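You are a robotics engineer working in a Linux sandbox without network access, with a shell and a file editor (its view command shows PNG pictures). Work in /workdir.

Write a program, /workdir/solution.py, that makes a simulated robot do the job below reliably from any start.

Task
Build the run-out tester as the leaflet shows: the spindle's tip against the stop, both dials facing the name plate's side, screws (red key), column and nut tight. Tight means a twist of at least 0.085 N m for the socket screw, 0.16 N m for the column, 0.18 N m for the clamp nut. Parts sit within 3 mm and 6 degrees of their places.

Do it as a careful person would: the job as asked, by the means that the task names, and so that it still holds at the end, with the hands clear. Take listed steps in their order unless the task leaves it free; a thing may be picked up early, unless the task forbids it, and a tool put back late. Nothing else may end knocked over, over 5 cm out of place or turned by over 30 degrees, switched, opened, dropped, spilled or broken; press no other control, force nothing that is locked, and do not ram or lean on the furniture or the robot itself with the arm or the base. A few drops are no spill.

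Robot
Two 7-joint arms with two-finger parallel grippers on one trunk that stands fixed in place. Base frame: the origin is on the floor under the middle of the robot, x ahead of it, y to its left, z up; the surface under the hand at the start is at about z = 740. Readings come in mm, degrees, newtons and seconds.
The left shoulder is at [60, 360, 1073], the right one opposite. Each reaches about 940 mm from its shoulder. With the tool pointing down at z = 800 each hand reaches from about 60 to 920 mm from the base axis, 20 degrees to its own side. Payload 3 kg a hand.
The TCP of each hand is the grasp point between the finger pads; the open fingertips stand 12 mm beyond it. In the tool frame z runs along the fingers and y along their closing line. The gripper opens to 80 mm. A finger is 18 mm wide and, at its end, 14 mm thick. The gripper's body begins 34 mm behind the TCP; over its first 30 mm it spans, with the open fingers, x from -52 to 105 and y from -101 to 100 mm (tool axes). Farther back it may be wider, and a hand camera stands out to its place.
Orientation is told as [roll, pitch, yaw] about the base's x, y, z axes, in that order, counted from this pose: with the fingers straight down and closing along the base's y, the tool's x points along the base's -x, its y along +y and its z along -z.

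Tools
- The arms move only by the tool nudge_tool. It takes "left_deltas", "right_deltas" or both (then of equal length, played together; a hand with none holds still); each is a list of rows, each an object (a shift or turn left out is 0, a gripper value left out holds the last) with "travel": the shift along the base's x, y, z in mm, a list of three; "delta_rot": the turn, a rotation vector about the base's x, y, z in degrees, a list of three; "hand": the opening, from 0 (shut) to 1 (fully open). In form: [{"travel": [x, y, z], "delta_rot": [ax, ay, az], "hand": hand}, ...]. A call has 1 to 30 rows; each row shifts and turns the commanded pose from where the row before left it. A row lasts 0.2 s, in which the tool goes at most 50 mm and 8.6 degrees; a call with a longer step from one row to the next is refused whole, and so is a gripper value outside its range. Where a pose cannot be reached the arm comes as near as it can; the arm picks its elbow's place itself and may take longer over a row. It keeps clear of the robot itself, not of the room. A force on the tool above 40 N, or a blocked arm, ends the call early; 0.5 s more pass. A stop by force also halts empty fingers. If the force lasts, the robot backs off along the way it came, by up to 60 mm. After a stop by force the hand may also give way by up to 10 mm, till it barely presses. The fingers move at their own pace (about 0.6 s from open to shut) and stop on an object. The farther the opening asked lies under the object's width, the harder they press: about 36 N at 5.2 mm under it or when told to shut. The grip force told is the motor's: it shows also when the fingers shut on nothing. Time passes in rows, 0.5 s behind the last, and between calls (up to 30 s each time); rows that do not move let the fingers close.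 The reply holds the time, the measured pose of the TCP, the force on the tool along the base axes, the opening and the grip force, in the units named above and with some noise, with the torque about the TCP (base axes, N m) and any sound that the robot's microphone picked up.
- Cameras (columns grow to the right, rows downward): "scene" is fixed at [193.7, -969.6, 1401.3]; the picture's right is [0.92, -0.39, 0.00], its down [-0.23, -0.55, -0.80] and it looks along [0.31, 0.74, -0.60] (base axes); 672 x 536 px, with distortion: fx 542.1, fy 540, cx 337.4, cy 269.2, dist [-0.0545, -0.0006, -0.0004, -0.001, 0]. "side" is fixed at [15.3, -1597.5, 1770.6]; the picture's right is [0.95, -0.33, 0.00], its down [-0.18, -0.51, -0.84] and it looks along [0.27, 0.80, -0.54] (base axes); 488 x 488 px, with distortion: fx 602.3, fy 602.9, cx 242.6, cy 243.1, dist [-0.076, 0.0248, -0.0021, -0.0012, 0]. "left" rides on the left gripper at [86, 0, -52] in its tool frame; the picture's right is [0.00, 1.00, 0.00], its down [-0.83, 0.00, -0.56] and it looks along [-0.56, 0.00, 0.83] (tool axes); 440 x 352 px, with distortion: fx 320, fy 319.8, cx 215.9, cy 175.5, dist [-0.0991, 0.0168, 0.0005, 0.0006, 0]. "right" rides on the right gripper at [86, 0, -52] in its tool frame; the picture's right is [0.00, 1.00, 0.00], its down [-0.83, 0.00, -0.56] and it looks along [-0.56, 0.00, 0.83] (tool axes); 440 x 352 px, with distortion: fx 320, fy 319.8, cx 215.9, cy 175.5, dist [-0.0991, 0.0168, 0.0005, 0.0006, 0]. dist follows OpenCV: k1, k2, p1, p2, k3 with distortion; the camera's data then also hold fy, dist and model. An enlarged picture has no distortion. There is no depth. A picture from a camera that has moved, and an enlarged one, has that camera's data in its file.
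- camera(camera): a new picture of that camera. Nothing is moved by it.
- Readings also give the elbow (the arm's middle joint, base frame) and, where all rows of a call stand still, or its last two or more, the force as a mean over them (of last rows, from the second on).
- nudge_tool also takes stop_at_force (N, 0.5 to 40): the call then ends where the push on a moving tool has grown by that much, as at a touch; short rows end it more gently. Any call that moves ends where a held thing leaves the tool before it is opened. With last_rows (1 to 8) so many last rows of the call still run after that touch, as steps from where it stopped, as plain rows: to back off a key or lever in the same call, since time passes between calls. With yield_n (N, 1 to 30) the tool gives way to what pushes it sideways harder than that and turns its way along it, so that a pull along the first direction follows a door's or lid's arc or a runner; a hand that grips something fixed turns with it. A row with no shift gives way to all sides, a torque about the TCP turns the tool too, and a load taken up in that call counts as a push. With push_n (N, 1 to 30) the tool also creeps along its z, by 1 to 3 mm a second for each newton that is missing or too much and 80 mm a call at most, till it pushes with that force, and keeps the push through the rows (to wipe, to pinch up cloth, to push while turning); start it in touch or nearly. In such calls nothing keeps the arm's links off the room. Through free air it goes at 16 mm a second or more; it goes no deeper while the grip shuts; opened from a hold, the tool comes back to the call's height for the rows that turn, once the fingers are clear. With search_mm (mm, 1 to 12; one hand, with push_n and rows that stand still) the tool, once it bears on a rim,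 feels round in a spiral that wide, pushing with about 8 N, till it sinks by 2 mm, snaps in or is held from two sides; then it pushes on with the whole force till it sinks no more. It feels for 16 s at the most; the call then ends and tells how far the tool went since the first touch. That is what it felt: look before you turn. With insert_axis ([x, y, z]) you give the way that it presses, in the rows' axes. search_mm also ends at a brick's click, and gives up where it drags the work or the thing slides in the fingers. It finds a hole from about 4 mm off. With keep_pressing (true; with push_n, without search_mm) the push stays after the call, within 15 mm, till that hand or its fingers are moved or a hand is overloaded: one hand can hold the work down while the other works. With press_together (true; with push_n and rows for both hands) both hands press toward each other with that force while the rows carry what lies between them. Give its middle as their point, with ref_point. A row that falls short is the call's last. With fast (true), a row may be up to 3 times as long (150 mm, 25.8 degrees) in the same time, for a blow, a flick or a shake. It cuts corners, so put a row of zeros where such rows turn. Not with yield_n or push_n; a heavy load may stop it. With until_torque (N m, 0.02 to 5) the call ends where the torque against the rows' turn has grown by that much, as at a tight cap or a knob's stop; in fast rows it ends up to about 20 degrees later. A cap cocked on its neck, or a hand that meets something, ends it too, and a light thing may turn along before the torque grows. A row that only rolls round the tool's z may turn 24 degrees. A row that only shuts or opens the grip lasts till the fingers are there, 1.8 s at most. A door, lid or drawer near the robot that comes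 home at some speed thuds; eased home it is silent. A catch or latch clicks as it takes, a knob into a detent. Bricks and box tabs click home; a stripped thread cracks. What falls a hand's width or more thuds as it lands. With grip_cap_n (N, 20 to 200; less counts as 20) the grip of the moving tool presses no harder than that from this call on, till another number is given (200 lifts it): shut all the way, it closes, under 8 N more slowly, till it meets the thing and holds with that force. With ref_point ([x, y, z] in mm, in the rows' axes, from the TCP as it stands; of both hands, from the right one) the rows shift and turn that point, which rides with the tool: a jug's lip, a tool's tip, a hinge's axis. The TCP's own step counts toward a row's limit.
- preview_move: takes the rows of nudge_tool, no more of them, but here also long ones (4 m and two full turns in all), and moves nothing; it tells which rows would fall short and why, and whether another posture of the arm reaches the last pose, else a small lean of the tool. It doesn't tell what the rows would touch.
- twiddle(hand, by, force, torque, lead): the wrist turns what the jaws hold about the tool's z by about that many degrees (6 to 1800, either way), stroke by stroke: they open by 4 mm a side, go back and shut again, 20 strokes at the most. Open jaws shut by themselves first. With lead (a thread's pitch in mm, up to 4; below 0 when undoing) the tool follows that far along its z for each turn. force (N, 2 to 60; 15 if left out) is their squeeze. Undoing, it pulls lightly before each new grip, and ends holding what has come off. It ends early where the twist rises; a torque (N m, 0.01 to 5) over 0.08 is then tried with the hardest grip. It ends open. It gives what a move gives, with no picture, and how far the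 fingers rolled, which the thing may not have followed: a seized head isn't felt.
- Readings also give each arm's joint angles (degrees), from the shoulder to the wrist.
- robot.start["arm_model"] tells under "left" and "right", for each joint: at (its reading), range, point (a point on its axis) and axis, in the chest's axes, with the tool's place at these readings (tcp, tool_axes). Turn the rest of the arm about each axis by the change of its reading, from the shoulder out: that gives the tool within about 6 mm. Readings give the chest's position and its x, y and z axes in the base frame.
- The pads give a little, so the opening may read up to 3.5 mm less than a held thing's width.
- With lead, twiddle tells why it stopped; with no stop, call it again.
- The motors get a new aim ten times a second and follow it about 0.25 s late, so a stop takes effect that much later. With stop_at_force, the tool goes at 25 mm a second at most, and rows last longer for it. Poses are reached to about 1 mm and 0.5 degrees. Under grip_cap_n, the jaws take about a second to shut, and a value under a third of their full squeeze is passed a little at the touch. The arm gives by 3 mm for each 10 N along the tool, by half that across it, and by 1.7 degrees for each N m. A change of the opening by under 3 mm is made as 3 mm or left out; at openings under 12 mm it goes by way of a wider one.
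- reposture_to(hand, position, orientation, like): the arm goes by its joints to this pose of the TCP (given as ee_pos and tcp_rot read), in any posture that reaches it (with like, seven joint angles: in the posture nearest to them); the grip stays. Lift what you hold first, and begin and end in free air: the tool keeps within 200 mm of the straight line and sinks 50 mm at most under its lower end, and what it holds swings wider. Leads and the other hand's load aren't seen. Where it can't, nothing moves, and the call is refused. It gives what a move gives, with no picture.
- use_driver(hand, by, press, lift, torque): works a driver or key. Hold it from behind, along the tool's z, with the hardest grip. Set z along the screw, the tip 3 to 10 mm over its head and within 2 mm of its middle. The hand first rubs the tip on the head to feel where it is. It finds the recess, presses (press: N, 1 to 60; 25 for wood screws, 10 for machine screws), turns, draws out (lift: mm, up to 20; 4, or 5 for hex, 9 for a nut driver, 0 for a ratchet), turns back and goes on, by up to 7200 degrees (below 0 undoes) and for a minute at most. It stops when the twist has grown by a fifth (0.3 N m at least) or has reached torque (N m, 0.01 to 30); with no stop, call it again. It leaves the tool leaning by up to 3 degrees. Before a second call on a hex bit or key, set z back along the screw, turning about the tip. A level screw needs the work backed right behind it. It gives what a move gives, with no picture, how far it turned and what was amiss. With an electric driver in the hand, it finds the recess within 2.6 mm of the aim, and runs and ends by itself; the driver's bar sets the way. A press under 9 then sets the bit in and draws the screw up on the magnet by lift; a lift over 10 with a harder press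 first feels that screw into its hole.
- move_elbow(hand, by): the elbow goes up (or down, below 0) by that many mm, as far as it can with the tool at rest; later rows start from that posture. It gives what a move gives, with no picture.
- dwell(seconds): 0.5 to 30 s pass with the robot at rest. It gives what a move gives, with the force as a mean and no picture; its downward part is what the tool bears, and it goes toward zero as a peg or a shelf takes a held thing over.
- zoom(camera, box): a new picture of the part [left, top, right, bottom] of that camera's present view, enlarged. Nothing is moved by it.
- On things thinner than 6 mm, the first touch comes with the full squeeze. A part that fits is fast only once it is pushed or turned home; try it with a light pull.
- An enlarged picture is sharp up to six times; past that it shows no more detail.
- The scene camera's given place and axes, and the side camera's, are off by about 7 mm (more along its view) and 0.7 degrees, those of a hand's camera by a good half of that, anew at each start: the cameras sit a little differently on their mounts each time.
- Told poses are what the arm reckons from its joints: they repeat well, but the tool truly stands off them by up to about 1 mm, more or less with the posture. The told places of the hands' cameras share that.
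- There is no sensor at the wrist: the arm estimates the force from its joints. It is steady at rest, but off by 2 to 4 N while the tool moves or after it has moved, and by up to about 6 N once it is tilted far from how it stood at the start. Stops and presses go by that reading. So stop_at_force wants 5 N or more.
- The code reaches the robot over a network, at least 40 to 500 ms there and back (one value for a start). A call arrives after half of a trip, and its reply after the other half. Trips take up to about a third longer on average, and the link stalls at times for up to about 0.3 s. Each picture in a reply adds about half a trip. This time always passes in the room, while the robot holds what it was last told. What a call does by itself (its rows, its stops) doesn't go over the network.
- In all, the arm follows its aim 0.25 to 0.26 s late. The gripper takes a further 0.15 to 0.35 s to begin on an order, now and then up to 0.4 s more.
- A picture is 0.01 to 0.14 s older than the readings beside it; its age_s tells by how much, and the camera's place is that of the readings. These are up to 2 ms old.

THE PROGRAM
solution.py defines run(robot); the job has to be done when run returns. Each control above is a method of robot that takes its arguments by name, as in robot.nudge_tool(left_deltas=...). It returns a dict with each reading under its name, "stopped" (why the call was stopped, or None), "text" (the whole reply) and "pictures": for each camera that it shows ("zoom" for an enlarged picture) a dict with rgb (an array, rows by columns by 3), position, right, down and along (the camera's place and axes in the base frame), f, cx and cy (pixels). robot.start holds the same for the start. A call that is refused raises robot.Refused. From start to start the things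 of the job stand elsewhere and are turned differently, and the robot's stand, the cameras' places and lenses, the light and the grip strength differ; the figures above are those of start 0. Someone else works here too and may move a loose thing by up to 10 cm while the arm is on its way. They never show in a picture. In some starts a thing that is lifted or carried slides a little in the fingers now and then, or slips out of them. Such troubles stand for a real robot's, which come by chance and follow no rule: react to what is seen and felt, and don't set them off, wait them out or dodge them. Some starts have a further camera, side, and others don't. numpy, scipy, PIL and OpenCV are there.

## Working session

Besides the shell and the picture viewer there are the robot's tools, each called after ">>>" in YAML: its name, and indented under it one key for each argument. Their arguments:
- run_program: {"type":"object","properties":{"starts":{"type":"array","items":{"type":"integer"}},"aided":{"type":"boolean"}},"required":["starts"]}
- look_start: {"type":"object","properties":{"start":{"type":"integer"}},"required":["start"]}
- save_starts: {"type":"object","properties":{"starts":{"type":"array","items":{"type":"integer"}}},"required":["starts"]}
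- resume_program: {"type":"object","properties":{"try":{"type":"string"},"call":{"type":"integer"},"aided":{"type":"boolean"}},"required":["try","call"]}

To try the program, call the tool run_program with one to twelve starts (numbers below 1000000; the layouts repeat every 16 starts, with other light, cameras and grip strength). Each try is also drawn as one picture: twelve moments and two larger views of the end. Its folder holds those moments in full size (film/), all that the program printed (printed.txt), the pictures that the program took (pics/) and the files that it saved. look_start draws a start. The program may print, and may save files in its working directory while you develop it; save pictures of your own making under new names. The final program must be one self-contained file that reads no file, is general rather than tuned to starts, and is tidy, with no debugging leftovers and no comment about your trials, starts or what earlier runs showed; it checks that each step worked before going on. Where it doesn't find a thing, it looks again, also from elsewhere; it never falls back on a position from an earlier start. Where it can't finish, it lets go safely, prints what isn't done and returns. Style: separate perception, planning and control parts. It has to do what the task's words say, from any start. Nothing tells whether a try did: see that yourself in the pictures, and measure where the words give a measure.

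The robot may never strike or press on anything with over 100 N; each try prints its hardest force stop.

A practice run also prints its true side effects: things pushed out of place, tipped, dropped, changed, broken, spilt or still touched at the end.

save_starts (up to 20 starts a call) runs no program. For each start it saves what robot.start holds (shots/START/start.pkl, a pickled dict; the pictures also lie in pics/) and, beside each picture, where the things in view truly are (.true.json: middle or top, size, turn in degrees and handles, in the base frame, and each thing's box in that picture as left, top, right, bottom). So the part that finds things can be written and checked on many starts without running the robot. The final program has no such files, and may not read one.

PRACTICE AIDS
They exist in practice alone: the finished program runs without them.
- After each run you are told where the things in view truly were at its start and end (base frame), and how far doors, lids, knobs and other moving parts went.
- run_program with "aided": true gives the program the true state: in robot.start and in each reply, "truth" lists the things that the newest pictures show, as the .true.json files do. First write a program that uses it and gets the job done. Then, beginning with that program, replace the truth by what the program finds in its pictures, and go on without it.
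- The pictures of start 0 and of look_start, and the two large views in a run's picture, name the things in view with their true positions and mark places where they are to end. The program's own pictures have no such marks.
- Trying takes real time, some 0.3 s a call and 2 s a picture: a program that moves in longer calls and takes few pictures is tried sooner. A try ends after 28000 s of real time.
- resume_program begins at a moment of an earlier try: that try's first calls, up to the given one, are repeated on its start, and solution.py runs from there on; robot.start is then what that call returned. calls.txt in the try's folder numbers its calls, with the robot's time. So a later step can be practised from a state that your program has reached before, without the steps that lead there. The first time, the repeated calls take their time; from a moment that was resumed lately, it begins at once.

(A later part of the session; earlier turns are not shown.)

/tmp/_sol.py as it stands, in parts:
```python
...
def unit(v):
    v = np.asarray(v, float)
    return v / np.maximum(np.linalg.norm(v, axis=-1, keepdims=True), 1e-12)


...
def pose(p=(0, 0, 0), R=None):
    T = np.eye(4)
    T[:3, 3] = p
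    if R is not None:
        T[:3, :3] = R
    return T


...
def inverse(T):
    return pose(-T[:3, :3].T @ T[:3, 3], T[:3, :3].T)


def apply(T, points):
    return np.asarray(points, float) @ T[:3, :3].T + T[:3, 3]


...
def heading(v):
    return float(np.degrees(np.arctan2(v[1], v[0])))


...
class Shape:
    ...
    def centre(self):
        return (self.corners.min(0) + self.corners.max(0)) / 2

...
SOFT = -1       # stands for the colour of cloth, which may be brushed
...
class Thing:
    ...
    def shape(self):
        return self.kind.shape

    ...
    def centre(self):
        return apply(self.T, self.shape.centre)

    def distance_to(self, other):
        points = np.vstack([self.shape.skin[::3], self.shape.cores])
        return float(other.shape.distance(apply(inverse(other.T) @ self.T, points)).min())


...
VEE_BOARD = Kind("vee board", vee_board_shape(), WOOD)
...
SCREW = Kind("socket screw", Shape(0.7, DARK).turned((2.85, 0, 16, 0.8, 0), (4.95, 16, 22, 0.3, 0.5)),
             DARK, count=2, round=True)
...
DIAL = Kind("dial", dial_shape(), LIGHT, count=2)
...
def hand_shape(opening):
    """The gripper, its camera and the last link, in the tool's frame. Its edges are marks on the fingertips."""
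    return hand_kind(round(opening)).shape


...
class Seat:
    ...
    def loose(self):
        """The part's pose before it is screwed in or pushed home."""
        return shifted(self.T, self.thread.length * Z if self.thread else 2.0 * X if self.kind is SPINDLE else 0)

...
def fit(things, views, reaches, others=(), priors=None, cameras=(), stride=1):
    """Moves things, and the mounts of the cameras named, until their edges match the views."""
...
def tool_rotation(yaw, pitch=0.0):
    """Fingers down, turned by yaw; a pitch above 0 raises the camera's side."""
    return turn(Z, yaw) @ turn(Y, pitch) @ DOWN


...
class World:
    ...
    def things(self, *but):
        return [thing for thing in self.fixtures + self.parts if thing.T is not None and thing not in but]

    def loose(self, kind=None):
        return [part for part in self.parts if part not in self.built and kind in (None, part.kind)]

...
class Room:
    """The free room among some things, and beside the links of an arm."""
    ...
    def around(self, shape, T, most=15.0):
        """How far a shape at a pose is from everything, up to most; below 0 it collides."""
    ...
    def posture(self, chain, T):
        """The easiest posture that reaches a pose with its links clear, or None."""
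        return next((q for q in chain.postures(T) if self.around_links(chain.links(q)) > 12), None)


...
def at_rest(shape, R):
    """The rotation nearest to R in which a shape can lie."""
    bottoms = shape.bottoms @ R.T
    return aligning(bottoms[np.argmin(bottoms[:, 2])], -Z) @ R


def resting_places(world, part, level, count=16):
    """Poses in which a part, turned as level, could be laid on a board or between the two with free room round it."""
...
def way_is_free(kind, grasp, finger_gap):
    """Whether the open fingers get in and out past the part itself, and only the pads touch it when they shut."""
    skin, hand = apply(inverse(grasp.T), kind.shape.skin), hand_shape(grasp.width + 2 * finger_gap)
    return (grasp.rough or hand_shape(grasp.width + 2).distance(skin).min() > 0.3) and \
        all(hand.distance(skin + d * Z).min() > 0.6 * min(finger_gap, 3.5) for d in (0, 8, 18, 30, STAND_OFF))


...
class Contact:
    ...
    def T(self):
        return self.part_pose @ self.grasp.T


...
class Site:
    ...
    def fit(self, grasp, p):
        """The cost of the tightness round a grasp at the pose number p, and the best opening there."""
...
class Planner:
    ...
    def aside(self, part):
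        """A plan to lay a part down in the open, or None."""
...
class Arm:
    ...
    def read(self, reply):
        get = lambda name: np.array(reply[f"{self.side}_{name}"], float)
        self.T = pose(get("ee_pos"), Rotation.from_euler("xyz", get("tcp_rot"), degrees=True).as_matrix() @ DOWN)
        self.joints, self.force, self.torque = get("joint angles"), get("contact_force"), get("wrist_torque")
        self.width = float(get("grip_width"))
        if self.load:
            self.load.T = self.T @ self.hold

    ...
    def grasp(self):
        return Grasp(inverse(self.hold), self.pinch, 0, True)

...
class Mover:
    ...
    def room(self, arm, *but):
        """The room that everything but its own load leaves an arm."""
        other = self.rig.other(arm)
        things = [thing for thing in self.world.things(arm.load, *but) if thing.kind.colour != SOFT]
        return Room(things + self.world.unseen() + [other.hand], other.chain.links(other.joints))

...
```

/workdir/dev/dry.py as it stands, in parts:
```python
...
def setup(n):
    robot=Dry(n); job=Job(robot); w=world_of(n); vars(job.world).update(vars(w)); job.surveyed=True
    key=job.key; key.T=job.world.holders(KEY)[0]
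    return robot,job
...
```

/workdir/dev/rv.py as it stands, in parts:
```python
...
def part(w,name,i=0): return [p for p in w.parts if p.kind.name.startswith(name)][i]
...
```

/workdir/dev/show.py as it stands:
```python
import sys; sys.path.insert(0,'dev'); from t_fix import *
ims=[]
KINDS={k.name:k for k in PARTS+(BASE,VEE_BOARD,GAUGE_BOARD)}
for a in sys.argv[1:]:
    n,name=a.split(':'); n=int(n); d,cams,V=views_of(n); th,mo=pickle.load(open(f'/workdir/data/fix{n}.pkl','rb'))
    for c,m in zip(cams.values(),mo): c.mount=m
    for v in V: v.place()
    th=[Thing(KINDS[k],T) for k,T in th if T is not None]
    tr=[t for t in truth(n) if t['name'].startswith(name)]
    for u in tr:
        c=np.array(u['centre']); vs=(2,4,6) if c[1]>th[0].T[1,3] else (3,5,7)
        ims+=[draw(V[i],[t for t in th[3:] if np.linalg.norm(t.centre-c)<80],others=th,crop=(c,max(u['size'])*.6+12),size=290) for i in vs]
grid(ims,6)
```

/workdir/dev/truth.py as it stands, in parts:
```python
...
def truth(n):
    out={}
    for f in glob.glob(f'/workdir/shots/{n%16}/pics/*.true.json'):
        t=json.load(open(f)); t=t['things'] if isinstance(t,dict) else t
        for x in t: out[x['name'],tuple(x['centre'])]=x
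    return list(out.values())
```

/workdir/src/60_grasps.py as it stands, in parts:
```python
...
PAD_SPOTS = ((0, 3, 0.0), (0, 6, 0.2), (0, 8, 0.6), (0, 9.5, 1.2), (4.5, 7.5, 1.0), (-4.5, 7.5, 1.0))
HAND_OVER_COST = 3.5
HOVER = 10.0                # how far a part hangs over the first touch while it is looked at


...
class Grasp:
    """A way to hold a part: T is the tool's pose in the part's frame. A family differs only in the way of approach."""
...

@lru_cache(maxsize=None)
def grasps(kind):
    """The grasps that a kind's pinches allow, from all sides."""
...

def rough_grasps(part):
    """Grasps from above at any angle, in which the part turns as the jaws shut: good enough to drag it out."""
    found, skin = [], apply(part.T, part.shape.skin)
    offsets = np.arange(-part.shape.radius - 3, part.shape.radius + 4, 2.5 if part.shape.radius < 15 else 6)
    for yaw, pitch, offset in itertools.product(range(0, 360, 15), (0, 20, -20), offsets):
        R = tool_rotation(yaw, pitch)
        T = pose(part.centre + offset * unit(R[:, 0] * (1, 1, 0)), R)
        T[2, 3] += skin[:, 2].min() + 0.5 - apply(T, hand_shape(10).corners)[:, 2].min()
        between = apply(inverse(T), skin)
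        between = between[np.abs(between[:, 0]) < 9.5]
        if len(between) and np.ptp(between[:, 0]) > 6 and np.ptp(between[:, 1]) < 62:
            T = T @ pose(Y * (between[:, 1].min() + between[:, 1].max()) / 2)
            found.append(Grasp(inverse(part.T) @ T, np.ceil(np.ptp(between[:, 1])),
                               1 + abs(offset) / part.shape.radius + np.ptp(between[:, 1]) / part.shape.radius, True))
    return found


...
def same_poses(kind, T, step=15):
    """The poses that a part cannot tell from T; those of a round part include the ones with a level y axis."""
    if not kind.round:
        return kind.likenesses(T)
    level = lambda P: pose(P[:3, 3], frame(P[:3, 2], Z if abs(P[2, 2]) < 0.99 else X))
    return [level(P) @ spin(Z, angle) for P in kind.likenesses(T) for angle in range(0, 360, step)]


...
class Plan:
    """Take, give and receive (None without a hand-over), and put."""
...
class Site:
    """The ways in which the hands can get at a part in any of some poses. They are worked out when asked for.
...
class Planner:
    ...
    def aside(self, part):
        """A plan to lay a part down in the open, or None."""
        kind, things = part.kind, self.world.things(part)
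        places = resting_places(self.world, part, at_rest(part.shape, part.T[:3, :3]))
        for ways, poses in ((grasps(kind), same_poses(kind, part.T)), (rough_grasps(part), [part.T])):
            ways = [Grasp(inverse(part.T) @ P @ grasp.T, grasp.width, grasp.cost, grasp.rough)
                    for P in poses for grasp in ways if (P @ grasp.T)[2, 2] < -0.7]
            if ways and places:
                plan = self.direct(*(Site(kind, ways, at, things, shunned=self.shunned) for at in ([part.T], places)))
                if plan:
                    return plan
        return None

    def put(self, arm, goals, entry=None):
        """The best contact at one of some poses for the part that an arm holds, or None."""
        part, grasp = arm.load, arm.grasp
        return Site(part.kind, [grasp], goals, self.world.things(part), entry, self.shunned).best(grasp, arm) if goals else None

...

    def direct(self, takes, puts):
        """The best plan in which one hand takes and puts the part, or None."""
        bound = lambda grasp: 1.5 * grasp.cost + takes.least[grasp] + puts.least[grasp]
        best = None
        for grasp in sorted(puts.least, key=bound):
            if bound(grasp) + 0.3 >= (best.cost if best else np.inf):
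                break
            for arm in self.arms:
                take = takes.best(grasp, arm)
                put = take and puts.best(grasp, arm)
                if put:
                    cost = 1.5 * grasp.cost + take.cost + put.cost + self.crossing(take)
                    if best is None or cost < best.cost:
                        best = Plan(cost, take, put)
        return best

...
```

```bash
cd /workdir && cat > /tmp/t3.py <<'E'
import sys; sys.path.insert(0,'/workdir/dev'); from dry import *
for n,kind in ((6,DIAL),(11,SCREW),(13,SCREW),(3,SCREW)):
    robot,job=setup(n); w=job.world; P=job.handler.planner
    for p in w.loose(kind):
        if p.T is None: print(n,'missing'); continue
        a=P.aside(p)
        near=[(o.kind.name,round(p.distance_to(o),1)) for o in w.things(p) if p.distance_to(o)<35]
        b=min(w.boards,key=lambda b:np.linalg.norm(b.centre-p.centre))
        print(n,p.kind.name,p.centre.round(),p.T[:3,2].round(2),'board',b.kind.name,apply(inverse(b.T),p.centre).round(),(b.T[:3,:3].T@p.T[:3,2]).round(2),pl(a),near)
    print('  truth',[(t['name'],t['centre'],t['size']) for t in truth(n) if kind.name.split()[-1] in t['name']])
E
python /tmp/t3.py; python dev/show.py 6:dial 11:socket 13:socket 2>&1 | tail -3
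```

```text
6 dial [ 359. -254.  761.] [0.89 0.21 0.4 ] board gauge board [ -62. -155.   11.] [-0.2  0.9  0.4] 4.7 r w41 o48 lean22 c1.9 | r w41 o53 lean30 c0.6 [('gauge board', 0.9), ('gauge arm', 0.7)]
6 dial [ 686. -302.  756.] [-0.08 -0.97  0.22] board gauge board [ -9. 172.   6.] [ 0.97 -0.09  0.22] None [('gauge board', 4.8), ('leaflet', 12.1)]
  truth [('dial indicator', [686.0, -302.0, 756.0], [42.0, 18.0, 96.0]), ('dial indicator', [359.0, -254.0, 760.0], [42.0, 18.0, 96.0])]
11 socket screw [371. 384. 754.] [ 0.99 -0.1   0.13] board vee board [-27. -38.   4.] [0.12 0.98 0.13] 4.8 l w10 o22 lean7 c1.0 | l w10 o22 lean9 c1.3 [('vee board', 0.2), ('vee block', 15.2)]
11 socket screw [455. 422. 754.] [-0.33 -0.94  0.13] board vee board [-64.  47.   5.] [ 0.93 -0.34  0.13] None [('vee board', 0.3)]
  truth [('socket screw', [455.0, 422.0, 754.0], [10.0, 10.0, 22.0])]
13 socket screw [468. 408. 754.] [0.5  0.85 0.13] board vee board [-88.  46.   4.] [-0.9   0.42  0.13] None [('vee board', 0.1), ('vee block', 15.2), ('vee block', 21.2)]
13 socket screw [518. 457. 744.] [-0.99 -0.07  0.13] board vee board [-142.   92.   -6.] [ 0.17 -0.98  0.13] 8.8 l w23 o27 lean20 c3.9 | l w23 o35 lean14 c0.2 [('vee board', 0.8)]
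  truth [('socket screw', [517.0, 457.0, 744.0], [10.0, 10.0, 22.0]), ('socket screw', [467.0, 409.0, 754.0], [10.0, 10.0, 22.0])]
3 socket screw [489. 290. 754.] [-0.46 -0.88  0.13] board vee board [-26.  70.   4.] [ 0.9  -0.42  0.13] 3.0 l w10 o17 lean8 c1.2 | l w10 o22 lean8 c0.1 [('vee board', 0.6), ('vee block', 20.9), ('spindle', 34.2)]
3 socket screw [421. 352. 754.] [0.65 0.75 0.13] board vee board [-84.  -2.   5.] [-0.78  0.61  0.13] 10.0 r w11 o23 lean20 c0.6 | r w11 o18 lean14 c1.8 [('vee board', 0.3)]
  truth [('socket screw', [421.0, 352.0, 754.0], [10.0, 10.0, 22.0]), ('socket screw', [489.0, 291.0, 754.0], [10.0, 10.0, 22.0])]
```

View /tmp/m.png

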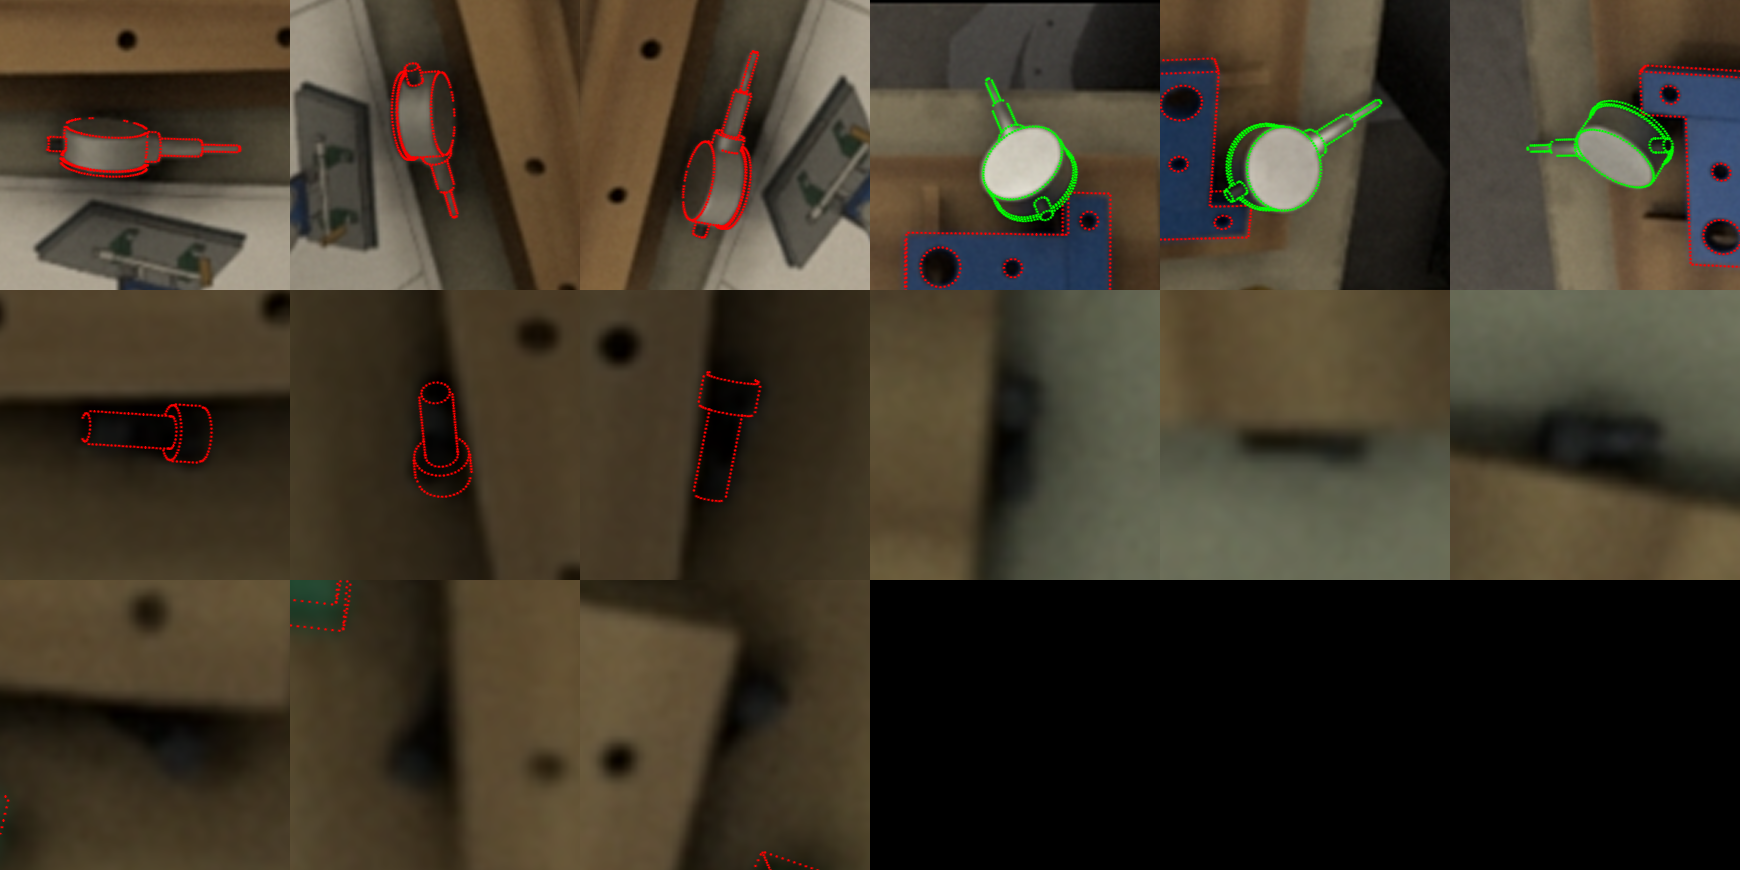

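```bash
cd /workdir && python - <<'E'
import sys; sys.path.insert(0,'dev'); from edit import sub
s=open('src/60_grasps.py').read()
a=s.index('def rough_grasps(part):'); b=s.index('@lru_cache(maxsize=None)\ndef way_is_free')
s=s[:a]+'''def rough_grasps(part, square, heights):
    """Grasps from above in which the part may turn as the jaws shut: good enough to lift it out of a corner.

    Their yaws count from square; the fingertips go down to these shares of the part's height."""
    found, skin, radius = [], apply(part.T, part.shape.skin), part.shape.radius
    offsets = np.arange(-radius - 3, radius + 4, 1.5 if radius < 15 else 6)
    for yaw, pitch, offset, height in itertools.product(range(0, 360, 15), (0, 15, -15, 30, -30), offsets, heights):
        R = tool_rotation(square + yaw, pitch)
        T = pose(part.centre + offset * unit(R[:, 0] * (1, 1, 0)), R)
        T[2, 3] += skin[:, 2].min() + 0.5 + height * np.ptp(skin[:, 2]) - apply(T, hand_shape(10).corners)[:, 2].min()
        between = apply(inverse(T), skin)
        between = between[(np.abs(between[:, 0]) < 9.5) & (between[:, 2] < 12.5)]
        higher = between[between[:, 2] < 9]
        if len(higher) and np.ptp(higher[:, 0]) > 6 and np.ptp(between[:, 1]) < 62:
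            width = np.ptp(between[:, 1])
            wedge = max(width - np.ptp(higher[:, 1]) - 1, 0)
            T = T @ pose(Y * (between[:, 1].min() + between[:, 1].max()) / 2)
            found.append(Grasp(inverse(part.T) @ T, np.ceil(width), 1 + (abs(offset) + width) / radius + 2 * height + wedge, True))
    return found


'''+s[b:]
a=s.index('        for ways, poses in ((grasps(kind), same_poses'); b=s.index('    def put(self, arm, goals')
s=s[:a]+'''        square = heading(min(self.world.boards, key=part.distance_to).T[:3, 0])
        exact = [Grasp(inverse(part.T) @ P @ grasp.T, grasp.width, grasp.cost)
                 for P in same_poses(kind, part.T) for grasp in grasps(kind) if (P @ grasp.T)[2, 2] < -0.7]
        best = None
        for heights in ((), (0,), (0.4, 0.5, 0.6, 0.7)):
            if places and (best is None or best.cost > AWKWARD):
                ways = rough_grasps(part, square, heights) if heights else exact
                sites = [Site(kind, ways, poses, things, shunned=self.shunned) for poses in ([part.T], places) if ways]
                best = sites and self.direct(*sites, best.cost if best else np.inf) or best
        return best

'''+s[b:]
open('src/60_grasps.py','w').write(s)
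sub('src/60_grasps.py',('''    def direct(self, takes, puts):
        """The best plan in which one hand takes and puts the part, or None."""''','''    def direct(self, takes, puts, limit=np.inf):
        """The best plan in which one hand takes and puts the part that costs less than limit, or None."""'''),
('if bound(grasp) + 0.3 >= (best.cost if best else np.inf):\n                break\n            for arm','if bound(grasp) + 0.3 >= limit:\n                break\n            for arm'),
('''                    if best is None or cost < best.cost:
                        best = Plan(cost, take, put)
''','''                    if cost < limit:
                        limit, best = cost, Plan(cost, take, put)
'''),
('HAND_OVER_COST = 3.5\n','HAND_OVER_COST = 3.5\nAWKWARD = 7.0               # the cost of laying a part aside above which rougher grasps are weighed too\n'))
E
sed -i 's/a=P.aside(p)/t0=time.time(); a=P.aside(p); print(round(time.time()-t0),"s",a and (a.take.grasp.rough,round(a.take.grasp.cost,1),apply(inverse(a.take.T),p.centre).round(1),(a.take.T[:3,:3]).round(2).T.tolist()))/' /tmp/t3.py; python /tmp/t3.py
```

```text
2 s (False, 1.4, array([12.8,  0. , 17.6]), [[-0.9, -0.42, 0.08], [-0.37, 0.85, 0.37], [-0.22, 0.31, -0.92]])
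6 dial [ 359. -254.  761.] [0.89 0.21 0.4 ] board gauge board [ -62. -155.   11.] [-0.2  0.9  0.4] 4.7 r w41 o48 lean22 c1.9 | r w41 o53 lean30 c0.6 [('gauge board', 0.9), ('gauge arm', 0.7)]
3 s (True, np.float64(2.9), array([-8.9, 14.1, 21.5]), [[-0.87, 0.49, 0.0], [0.49, 0.87, 0.0], [-0.0, -0.0, -1.0]])
6 dial [ 686. -302.  756.] [-0.08 -0.97  0.22] board gauge board [ -9. 172.   6.] [ 0.97 -0.09  0.22] 4.4 r w24 o36 lean0 c0.1 | r w24 o36 lean0 c0.0 [('gauge board', 4.8), ('leaflet', 12.1)]
  truth [('dial indicator', [686.0, -302.0, 756.0], [42.0, 18.0, 96.0]), ('dial indicator', [359.0, -254.0, 760.0], [42.0, 18.0, 96.0])]
2 s (False, 1.6, array([-8.7, -0. , 11.8]), [[0.99, -0.1, -0.13], [-0.1, -1.0, 0.0], [-0.13, 0.01, -0.99]])
11 socket screw [371. 384. 754.] [ 0.99 -0.1   0.13] board vee board [-27. -38.   4.] [0.12 0.98 0.13] 4.8 l w10 o22 lean7 c1.0 | l w10 o22 lean9 c1.3 [('vee board', 0.2), ('vee block', 15.2)]
4 s None
11 socket screw [455. 422. 754.] [-0.33 -0.94  0.13] board vee board [-64.  47.   5.] [ 0.93 -0.34  0.13] None [('vee board', 0.3)]
  truth [('socket screw', [455.0, 422.0, 754.0], [10.0, 10.0, 22.0])]
4 s (True, np.float64(7.2), array([-10.6,   5.4,  13.6]), [[0.99, 0.16, 0.0], [0.16, -0.99, -0.0], [-0.0, -0.0, -1.0]])
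13 socket screw [468. 408. 754.] [0.5  0.85 0.13] board vee board [-88.  46.   4.] [-0.9   0.42  0.13] 11.5 l w12 o24 lean0 c0.5 | l w12 o24 lean13 c0.2 [('vee board', 0.1), ('vee block', 15.2), ('vee block', 21.2)]
2 s (True, np.float64(3.2), array([ 5.3, -0.2,  8.5]), [[-0.09, -0.96, -0.26], [-1.0, 0.1, -0.0], [0.02, 0.26, -0.97]])
13 socket screw [518. 457. 744.] [-0.99 -0.07  0.13] board vee board [-142.   92.   -6.] [ 0.17 -0.98  0.13] 6.2 l w23 o35 lean15 c0.8 | l w23 o30 lean9 c0.7 [('vee board', 0.8)]
  truth [('socket screw', [517.0, 457.0, 744.0], [10.0, 10.0, 22.0]), ('socket screw', [467.0, 409.0, 754.0], [10.0, 10.0, 22.0])]
2 s (False, 1.2, array([-8. , -0. ,  9.5]), [[-0.46, -0.88, 0.13], [-0.88, 0.47, 0.0], [-0.06, -0.12, -0.99]])
3 socket screw [489. 290. 754.] [-0.46 -0.88  0.13] board vee board [-26.  70.   4.] [ 0.9  -0.42  0.13] 3.0 l w10 o17 lean8 c1.2 | l w10 o22 lean8 c0.1 [('vee board', 0.6), ('vee block', 20.9), ('spindle', 34.2)]
5 s (True, np.float64(5.7), array([-4.9, -0.5, 11.2]), [[-0.92, 0.3, -0.26], [0.31, 0.95, -0.0], [0.25, -0.08, -0.97]])
3 socket screw [421. 352. 754.] [0.65 0.75 0.13] board vee board [-84.  -2.   5.] [-0.78  0.61  0.13] 14.1 r w23 o35 lean15 c2.5 | r w23 o35 lean7 c0.3 [('vee board', 0.3)]
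  truth [('socket screw', [421.0, 352.0, 754.0], [10.0, 10.0, 22.0]), ('socket screw', [489.0, 291.0, 754.0], [10.0, 10.0, 22.0])]
```

```bash
cd /workdir && cat > /tmp/t4.py <<'E'
import sys; sys.path.insert(0,'/workdir/dev'); from dry import *
n,i=map(int,sys.argv[1:3])
robot,job=setup(n); w=job.world; P=job.handler.planner; p=w.loose(SCREW)[i]
b=w.boards[0] if w.boards[0].kind is VEE_BOARD else w.boards[1]
print([(o.kind.name,apply(inverse(b.T),o.centre).round().tolist()) for o in w.things() if np.linalg.norm(o.centre-p.centre)<200])
sq=heading(b.T[:3,0]); G=rough_grasps(p,sq,(0,)); things=w.things(p); rooms=[(t.kind.name,Room([t])) for t in things if t.kind.colour!=SOFT]
print(len(G), 'screw in board',apply(inverse(b.T)@p.T,[(0,0,0),(0,0,22)]).round(1).tolist())
for g in G:
    T=p.T@g.T; B=inverse(b.T)@T
    if abs(B[0,1])>.999 and g.width>18:
        h=hand_shape(g.width+7); hit=[(nm,round(r.around(h,T,5),1)) for nm,r in rooms if r.around(h,T,5)<2]
        tip=apply(B,(0,0,12))
        if tip[1]>47: print(tip.round(1),B[:3,2].round(2),'cam',B[1,0].round(1),g.width,round(g.cost,1),hit,way_is_free(SCREW,g,3.5),[job.mover.room(a).posture(a.chain,T) is not None for a in job.rig.arms])
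E
python /tmp/t4.py 11 1
```

```text
[('vee board', [-0.0, -0.0, 20.0]), ('vee block', [-158.0, -11.0, 13.0]), ('end stop', [25.0, 25.0, 33.0]), ('spindle', [0.0, 110.0, 20.0]), ('guide rod', [85.0, 24.0, 50.0]), ('socket screw', [-27.0, -38.0, 4.0]), ('socket screw', [-64.0, 47.0, 5.0])]
1753 screw in board [[-74.4, 51.1, 3.1], [-53.9, 43.6, 5.9]]
[-63.7  56.2   0.8] [-0.  0. -1.] cam -1.0 23.0 3.7 [('vee board', np.float64(0.8))] True [True, False]
[-63.7  54.7   0.8] [-0.  0. -1.] cam -1.0 23.0 3.5 [('vee board', np.float64(0.8))] True [True, False]
[-63.7  53.2   0.8] [-0.  0. -1.] cam -1.0 23.0 3.4 [('vee board', np.float64(0.8)), ('end stop', np.float64(1.4))] True [True, False]
[-63.7  51.7   0.8] [-0.  0. -1.] cam -1.0 23.0 3.3 [('vee board', np.float64(0.8)), ('end stop', np.float64(-0.1))] True [True, False]
[-63.7  50.2   0.8] [-0.  0. -1.] cam -1.0 23.0 3.2 [('vee board', np.float64(0.8)), ('end stop', np.float64(-1.6))] True [True, False]
[-63.7  48.7   0.8] [-0.  0. -1.] cam -1.0 23.0 3.0 [('vee board', np.float64(0.6)), ('end stop', np.float64(-3.1))] True [True, False]
[-63.7  47.2   0.8] [-0.  0. -1.] cam -1.0 23.0 2.9 [('vee board', np.float64(-0.9)), ('end stop', np.float64(-4.6))] True [True, False]
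[-63.7  51.6   2.5] [-0.   -0.26 -0.97] cam -1.0 23.0 5.7 [('vee board', np.float64(0.8))] True [True, False]
[-63.7  50.1   2.5] [-0.   -0.26 -0.97] cam -1.0 23.0 4.7 [('vee board', np.float64(0.8))] True [True, False]
[-63.7  48.6   2.5] [-0.   -0.26 -0.97] cam -1.0 23.0 3.3 [('vee board', np.float64(0.8))] True [True, False]
[-63.7  47.1   2.5] [-0.   -0.26 -0.97] cam -1.0 23.0 3.2 [('vee board', np.float64(0.1))] True [True, False]
[-63.7  56.3   2.5] [-0.    0.26 -0.97] cam -1.0 23.0 3.4 [('vee board', np.float64(0.8)), ('end stop', np.float64(-10.9))] True [True, False]
[-63.7  54.8   2.5] [-0.    0.26 -0.97] cam -1.0 23.0 3.3 [('vee board', np.float64(0.8)), ('end stop', np.float64(-12.3))] True [True, False]
[-63.7  53.3   2.5] [-0.    0.26 -0.97] cam -1.0 23.0 3.2 [('vee board', np.float64(-0.1)), ('end stop', np.float64(-13.8))] True [True, False]
[-63.7  51.8   2.5] [-0.    0.26 -0.97] cam -1.0 23.0 3.0 [('vee board', np.float64(-1.5)), ('end stop', np.float64(-14.2))] True [True, False]
[-63.7  50.3   2.5] [-0.    0.26 -0.97] cam -1.0 23.0 4.2 [('vee board', np.float64(-2.3)), ('end stop', np.float64(-14.2))] True [True, False]
[-63.7  48.8   2.5] [-0.    0.26 -0.97] cam -1.0 23.0 5.2 [('vee board', np.float64(-3.0)), ('end stop', np.float64(-14.4))] True [True, False]
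[-63.7  47.3   2.5] [-0.    0.26 -0.97] cam -1.0 23.0 7.1 [('vee board', np.float64(-3.0)), ('end stop', np.float64(-14.0))] True [True, False]
[-63.7  48.7   4.1] [-0.   -0.5  -0.87] cam -0.9 23.0 7.0 [('vee board', np.float64(-1.9))] True [True, False]
[-63.7  47.2   4.1] [-0.   -0.5  -0.87] cam -0.9 23.0 3.8 [('vee board', np.float64(-1.9))] True [True, False]
[-63.7  56.2   4.1] [-0.    0.5  -0.87] cam -0.9 23.0 3.2 [('vee board', np.float64(-2.8)), ('end stop', np.float64(-18.1))] True [False, False]
[-63.7  54.7   4.1] [-0.    0.5  -0.87] cam -0.9 23.0 3.0 [('vee board', np.float64(-3.3)), ('end stop', np.float64(-17.8))] True [False, False]
[-63.7  53.2   4.1] [-0.    0.5  -0.87] cam -0.9 23.0 4.2 [('vee board', np.float64(-3.2)), ('end stop', np.float64(-17.2))] True [False, False]
[-63.7  51.7   4.1] [-0.    0.5  -0.87] cam -0.9 23.0 6.3 [('vee board', np.float64(-4.1)), ('end stop', np.float64(-16.8))] True [False, False]
[-63.7  50.2   4.1] [-0.    0.5  -0.87] cam -0.9 23.0 8.2 [('vee board', np.float64(-5.4)), ('end stop', np.float64(-16.0))] True [False, False]
[-63.7  48.7   4.1] [-0.    0.5  -0.87] cam -0.9 23.0 12.7 [('vee board', np.float64(-5.4)), ('end stop', np.float64(-15.7))] True [False, False]
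[-63.5  47.2   4.1] [-0.    0.5  -0.87] cam -0.9 23.0 14.1 [('vee board', np.float64(-5.4)), ('end stop', np.float64(-15.2))] True [False, False]
[-63.7  47.5   0.8] [-0.  0. -1.] cam 1.0 23.0 2.9 [('vee board', np.float64(-0.7)), ('end stop', np.float64(-4.4))] True [True, False]
[-63.7  49.    0.8] [-0.  0. -1.] cam 1.0 23.0 3.1 [('vee board', np.float64(0.8)), ('end stop', np.float64(-2.9))] True [True, False]
[-63.7  50.5   0.8] [-0.  0. -1.] cam 1.0 23.0 3.2 [('vee board', np.float64(0.8)), ('end stop', np.float64(-1.4))] True [True, False]
[-63.7  52.    0.8] [-0.  0. -1.] cam 1.0 23.0 3.3 [('vee board', np.float64(0.8)), ('end stop', np.float64(0.1))] True [True, False]
[-63.7  53.5   0.8] [-0.  0. -1.] cam 1.0 23.0 3.4 [('vee board', np.float64(0.8)), ('end stop', np.float64(1.6))] True [True, False]
[-63.7  55.    0.8] [-0.  0. -1.] cam 1.0 23.0 3.6 [('vee board', np.float64(0.8))] True [True, False]
[-63.7  47.6   2.5] [-0.    0.26 -0.97] cam 1.0 23.0 7.0 [('vee board', np.float64(-3.0)), ('end stop', np.float64(-14.1))] True [True, False]
[-63.7  49.1   2.5] [-0.    0.26 -0.97] cam 1.0 23.0 5.2 [('vee board', np.float64(-3.0)), ('end stop', np.float64(-14.5))] True [True, False]
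[-63.7  50.6   2.5] [-0.    0.26 -0.97] cam 1.0 23.0 4.2 [('vee board', np.float64(-2.4)), ('end stop', np.float64(-14.3))] True [True, False]
[-63.7  52.1   2.5] [-0.    0.26 -0.97] cam 1.0 23.0 3.1 [('vee board', np.float64(-1.3)), ('end stop', np.float64(-13.9))] True [True, False]
[-63.7  53.6   2.5] [-0.    0.26 -0.97] cam 1.0 23.0 3.2 [('vee board', np.float64(0.1)), ('end stop', np.float64(-13.5))] True [True, False]
[-63.7  55.1   2.5] [-0.    0.26 -0.97] cam 1.0 23.0 3.3 [('vee board', np.float64(0.8)), ('end stop', np.float64(-12.1))] True [True, False]
[-63.7  56.6   2.5] [-0.    0.26 -0.97] cam 1.0 23.0 3.4 [('vee board', np.float64(0.8)), ('end stop', np.float64(-10.6))] True [True, False]
[-63.7  47.4   2.5] [-0.   -0.26 -0.97] cam 1.0 23.0 3.2 [('vee board', np.float64(0.4))] True [True, False]
[-63.7  48.9   2.5] [-0.   -0.26 -0.97] cam 1.0 23.0 3.3 [('vee board', np.float64(0.8))] True [True, False]
[-63.7  50.4   2.5] [-0.   -0.26 -0.97] cam 1.0 23.0 4.7 [('vee board', np.float64(0.8))] True [True, False]
[-63.7  51.9   2.5] [-0.   -0.26 -0.97] cam 1.0 23.0 5.7 [('vee board', np.float64(0.8))] True [True, False]
[-63.5  47.5   4.1] [-0.    0.5  -0.87] cam 0.9 23.0 14.1 [('vee board', np.float64(-5.4)), ('end stop', np.float64(-15.3))] True [False, False]
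[-63.7  49.    4.1] [-0.    0.5  -0.87] cam 0.9 23.0 10.1 [('vee board', np.float64(-5.4)), ('end stop', np.float64(-15.7))] True [False, False]
[-63.7  50.5   4.1] [-0.    0.5  -0.87] cam 0.9 23.0 8.2 [('vee board', np.float64(-5.3)), ('end stop', np.float64(-16.2))] True [False, False]
[-63.7  52.    4.1] [-0.    0.5  -0.87] cam 0.9 23.0 6.3 [('vee board', np.float64(-3.8)), ('end stop', np.float64(-16.9))] True [False, False]
[-63.7  53.5   4.1] [-0.    0.5  -0.87] cam 0.9 23.0 2.9 [('vee board', np.float64(-3.1)), ('end stop', np.float64(-17.2))] True [False, False]
[-63.7  55.    4.1] [-0.    0.5  -0.87] cam 0.9 23.0 3.1 [('vee board', np.float64(-3.4)), ('end stop', np.float64(-17.9))] True [False, False]
[-63.7  56.5   4.1] [-0.    0.5  -0.87] cam 0.9 23.0 3.2 [('vee board', np.float64(-2.5)), ('end stop', np.float64(-18.1))] True [False, False]
[-63.7  47.5   4.1] [-0.   -0.5  -0.87] cam 0.9 23.0 4.4 [('vee board', np.float64(0.8))] True [True, False]
```

```bash
cd /workdir && cat > /tmp/t4.py <<'E'
import sys; sys.path.insert(0,'/workdir/dev'); from dry import *
n,i=map(int,sys.argv[1:3])
robot,job=setup(n); w=job.world; P=job.handler.planner; p=w.loose(SCREW)[i]
b=w.boards[0] if w.boards[0].kind is VEE_BOARD else w.boards[1]
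sq=heading(b.T[:3,0]); G=rough_grasps(p,sq,(0,)); things=w.things(p)
places = resting_places(w, p, at_rest(p.shape, p.T[:3, :3])); print([x[:3,3].round().tolist() for x in places]); print(p.T.round(2),at_rest(p.shape, p.T[:3, :3]).round(2))
A,B=Site(SCREW,G,[p.T],things),Site(SCREW,G,places,things)
k=0
for g in sorted(G,key=lambda g:g.cost):
    f=A.fit(g,0)
    if f[1]:
        k+=1
        if k<15: print(round(g.cost,1),g.width,f,[A.best(g,a) is not None for a in job.rig.arms],[round(B.fit(g,j)[0],1) for j in range(len(places))][:5],[B.best(g,a) is not None for a in job.rig.arms])
print(k)
E
python /tmp/t4.py 11 1; sed -n 1,305p src/10_geometry.py | grep -n "def \|class \|\"\"\""
```

```text
[[628.0, 360.0, 743.0], [620.0, 359.0, 743.0], [635.0, 355.0, 743.0], [615.0, 353.0, 743.0], [635.0, 346.0, 743.0], [628.0, 315.0, 743.0], [620.0, 314.0, 743.0], [635.0, 310.0, 743.0], [615.0, 308.0, 743.0], [635.0, 301.0, 743.0], [673.0, 360.0, 743.0], [665.0, 359.0, 743.0], [680.0, 355.0, 743.0], [660.0, 353.0, 743.0], [680.0, 346.0, 743.0], [635.0, 265.0, 743.0]]
[[ 5.0000e-02 -9.4000e-01 -3.3000e-01  4.5893e+02]
 [ 1.2000e-01  3.3000e-01 -9.4000e-01  4.3277e+02]
 [ 9.9000e-01  1.0000e-02  1.3000e-01  7.5277e+02]
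 [ 0.0000e+00  0.0000e+00  0.0000e+00  1.0000e+00]] [[ 0.25 -0.92 -0.3 ]
 [ 0.05  0.32 -0.94]
 [ 0.97  0.22  0.13]]
3.3 23.0 (np.float64(1.4023341682642025), np.float64(35.0)) [True, False] [inf, inf, inf, inf, inf] [False, False]
3.3 17.0 (np.float64(1.3546126727440486), np.float64(29.0)) [True, False] [inf, inf, inf, inf, inf] [False, False]
3.3 23.0 (np.float64(1.1973596334031205), np.float64(35.0)) [True, False] [inf, inf, inf, inf, inf] [False, False]
3.3 19.0 (np.float64(2.2412978427228074), np.float64(26.0)) [True, False] [inf, inf, inf, inf, inf] [False, False]
3.4 23.0 (np.float64(1.5716742910851158), np.float64(35.0)) [True, False] [inf, inf, inf, inf, inf] [False, False]
3.4 23.0 (np.float64(1.347554853432826), np.float64(35.0)) [True, False] [inf, inf, inf, inf, inf] [False, False]
3.5 23.0 (np.float64(0.538828085897412), np.float64(35.0)) [True, False] [inf, inf, inf, inf, inf] [False, False]
3.6 23.0 (np.float64(0.41117214396312707), np.float64(35.0)) [True, False] [inf, inf, inf, inf, inf] [False, False]
3.7 23.0 (np.float64(0.04598188070976605), np.float64(35.0)) [True, False] [inf, inf, inf, inf, inf] [False, False]
4.4 23.0 (np.float64(1.1128443336048146), np.float64(35.0)) [True, False] [inf, inf, inf, inf, inf] [False, False]
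4.7 23.0 (np.float64(0.44548444901388246), np.float64(35.0)) [True, False] [inf, inf, inf, inf, inf] [False, False]
4.7 23.0 (np.float64(0.330192969414337), np.float64(35.0)) [True, False] [inf, inf, inf, inf, inf] [False, False]
5.7 23.0 (np.float64(0.021854039552454626), np.float64(35.0)) [True, False] [inf, inf, inf, inf, inf] [False, False]
5.7 23.0 (np.float64(0.006896888028559832), np.float64(35.0)) [True, False] [inf, inf, inf, inf, inf] [False, False]
14
8:def unit(v):
13:def turn(axis, degrees):
14:    """The rotation matrix of a turn about an axis."""
18:def aligning(a, b):
19:    """The smallest rotation that takes the direction a to b."""
24:def rotvec(R):
28:def angle_between(a, b):
32:def pose(p=(0, 0, 0), R=None):
40:def spin(axis, degrees):
41:    """The pose that is only a turn."""
45:def frame(z, x):
46:    """The rotation whose z axis is z and whose x axis is as near to x as can be."""
55:def inverse(T):
59:def apply(T, points):
63:def shifted(T, d):
64:    """The pose moved by d along the base's axes."""
68:def backed(T, distance):
69:    """The pose moved back along its own z axis."""
73:def twisted(T, step, about):
74:    """The pose moved by step[:3] and turned by step[3:] (radians) about a point."""
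79:def arc(T, about, angle, step):
80:    """The poses of a turn about the vertical through a point, from T (left out) on, at most step degrees apart."""
84:def gap(A, B):
85:    """The distance and the angle between two poses."""
90:def heading(v):
94:def rectangle(xs, ys, z):
98:def thinned(points, step):
99:    """One point for each cell of a grid."""
103:def scatter(triangles, count):
104:    """Points spread evenly over triangles, and the number of the triangle that each lies on."""
113:class Shape:
114:    """A rigid thing: edges and coloured spots for the cameras, convex solids for sight lines and room."""
118:    def __init__(self, spacing, colour):
125:    def paint(self, colour):
126:        """Sets the colour of the solids that are added next."""
130:    def _steps(self, length, least=1):
134:    def _edge(self, points, tangents):
138:    def solid(self, corners):
145:    def line(self, a, b):
150:    def loop(self, corners):
155:    def circle(self, centre, radius, axis=Z):
162:    def prism(self, outline, along, pieces=None):
163:        """An outline swept along a vector; pieces lists its convex parts by corner numbers."""
172:    def box(self, xs, ys, zs):
175:    def turned(self, *sections, centre=(0, 0, 0), axis=Z):
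176:        """Coaxial cylinders, each as (radius, from, to, chamfer at from, chamfer at to)."""
188:    def sides(self, a, b, radius):
189:        """The two outlines of a cylinder from a to b, which depend on where it is seen from."""
197:    def rounded_box(self, xs, ys, zs, radius):
205:    def hole(self, centre, radius):
210:    def corners(self):
214:    def cores(self):
215:        """The middles of the solids."""
219:    def centre(self):
223:    def radius(self):
227:    def skin(self):
228:        """Points along the edges of all solids."""
240:    def bottoms(self):
241:        """The directions, in the shape's axes, that point down when it lies at rest."""
248:    def spots(self):
249:        """Spots on the outside: their places, normals and colours, and the area that each stands for."""
258:    def foot(self, T):
259:        """The middle of what is lowest of the shape at a pose."""
263:    def outline(self, eye, stride=1):
264:        """The edge points that show from eye, with their tangents; the sides of cylinders included."""
276:    def face(self, eye):
277:        """The spots that show from eye, with their normals, their colours and the areas that they cover."""
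284:    def halo(self, eye, points, tangents, width):
285:        """Points a little outside the silhouette, beside those of the edge points that lie on it."""
290:    def hides(self, points, eye, shrink=0.15):
291:        """Which points lie in or behind this shape as seen from eye; the camera's own housing hides nothing."""
302:    def distance(self, points):
303:        """A lower bound of the points' distance from the shape, negative inside."""
```

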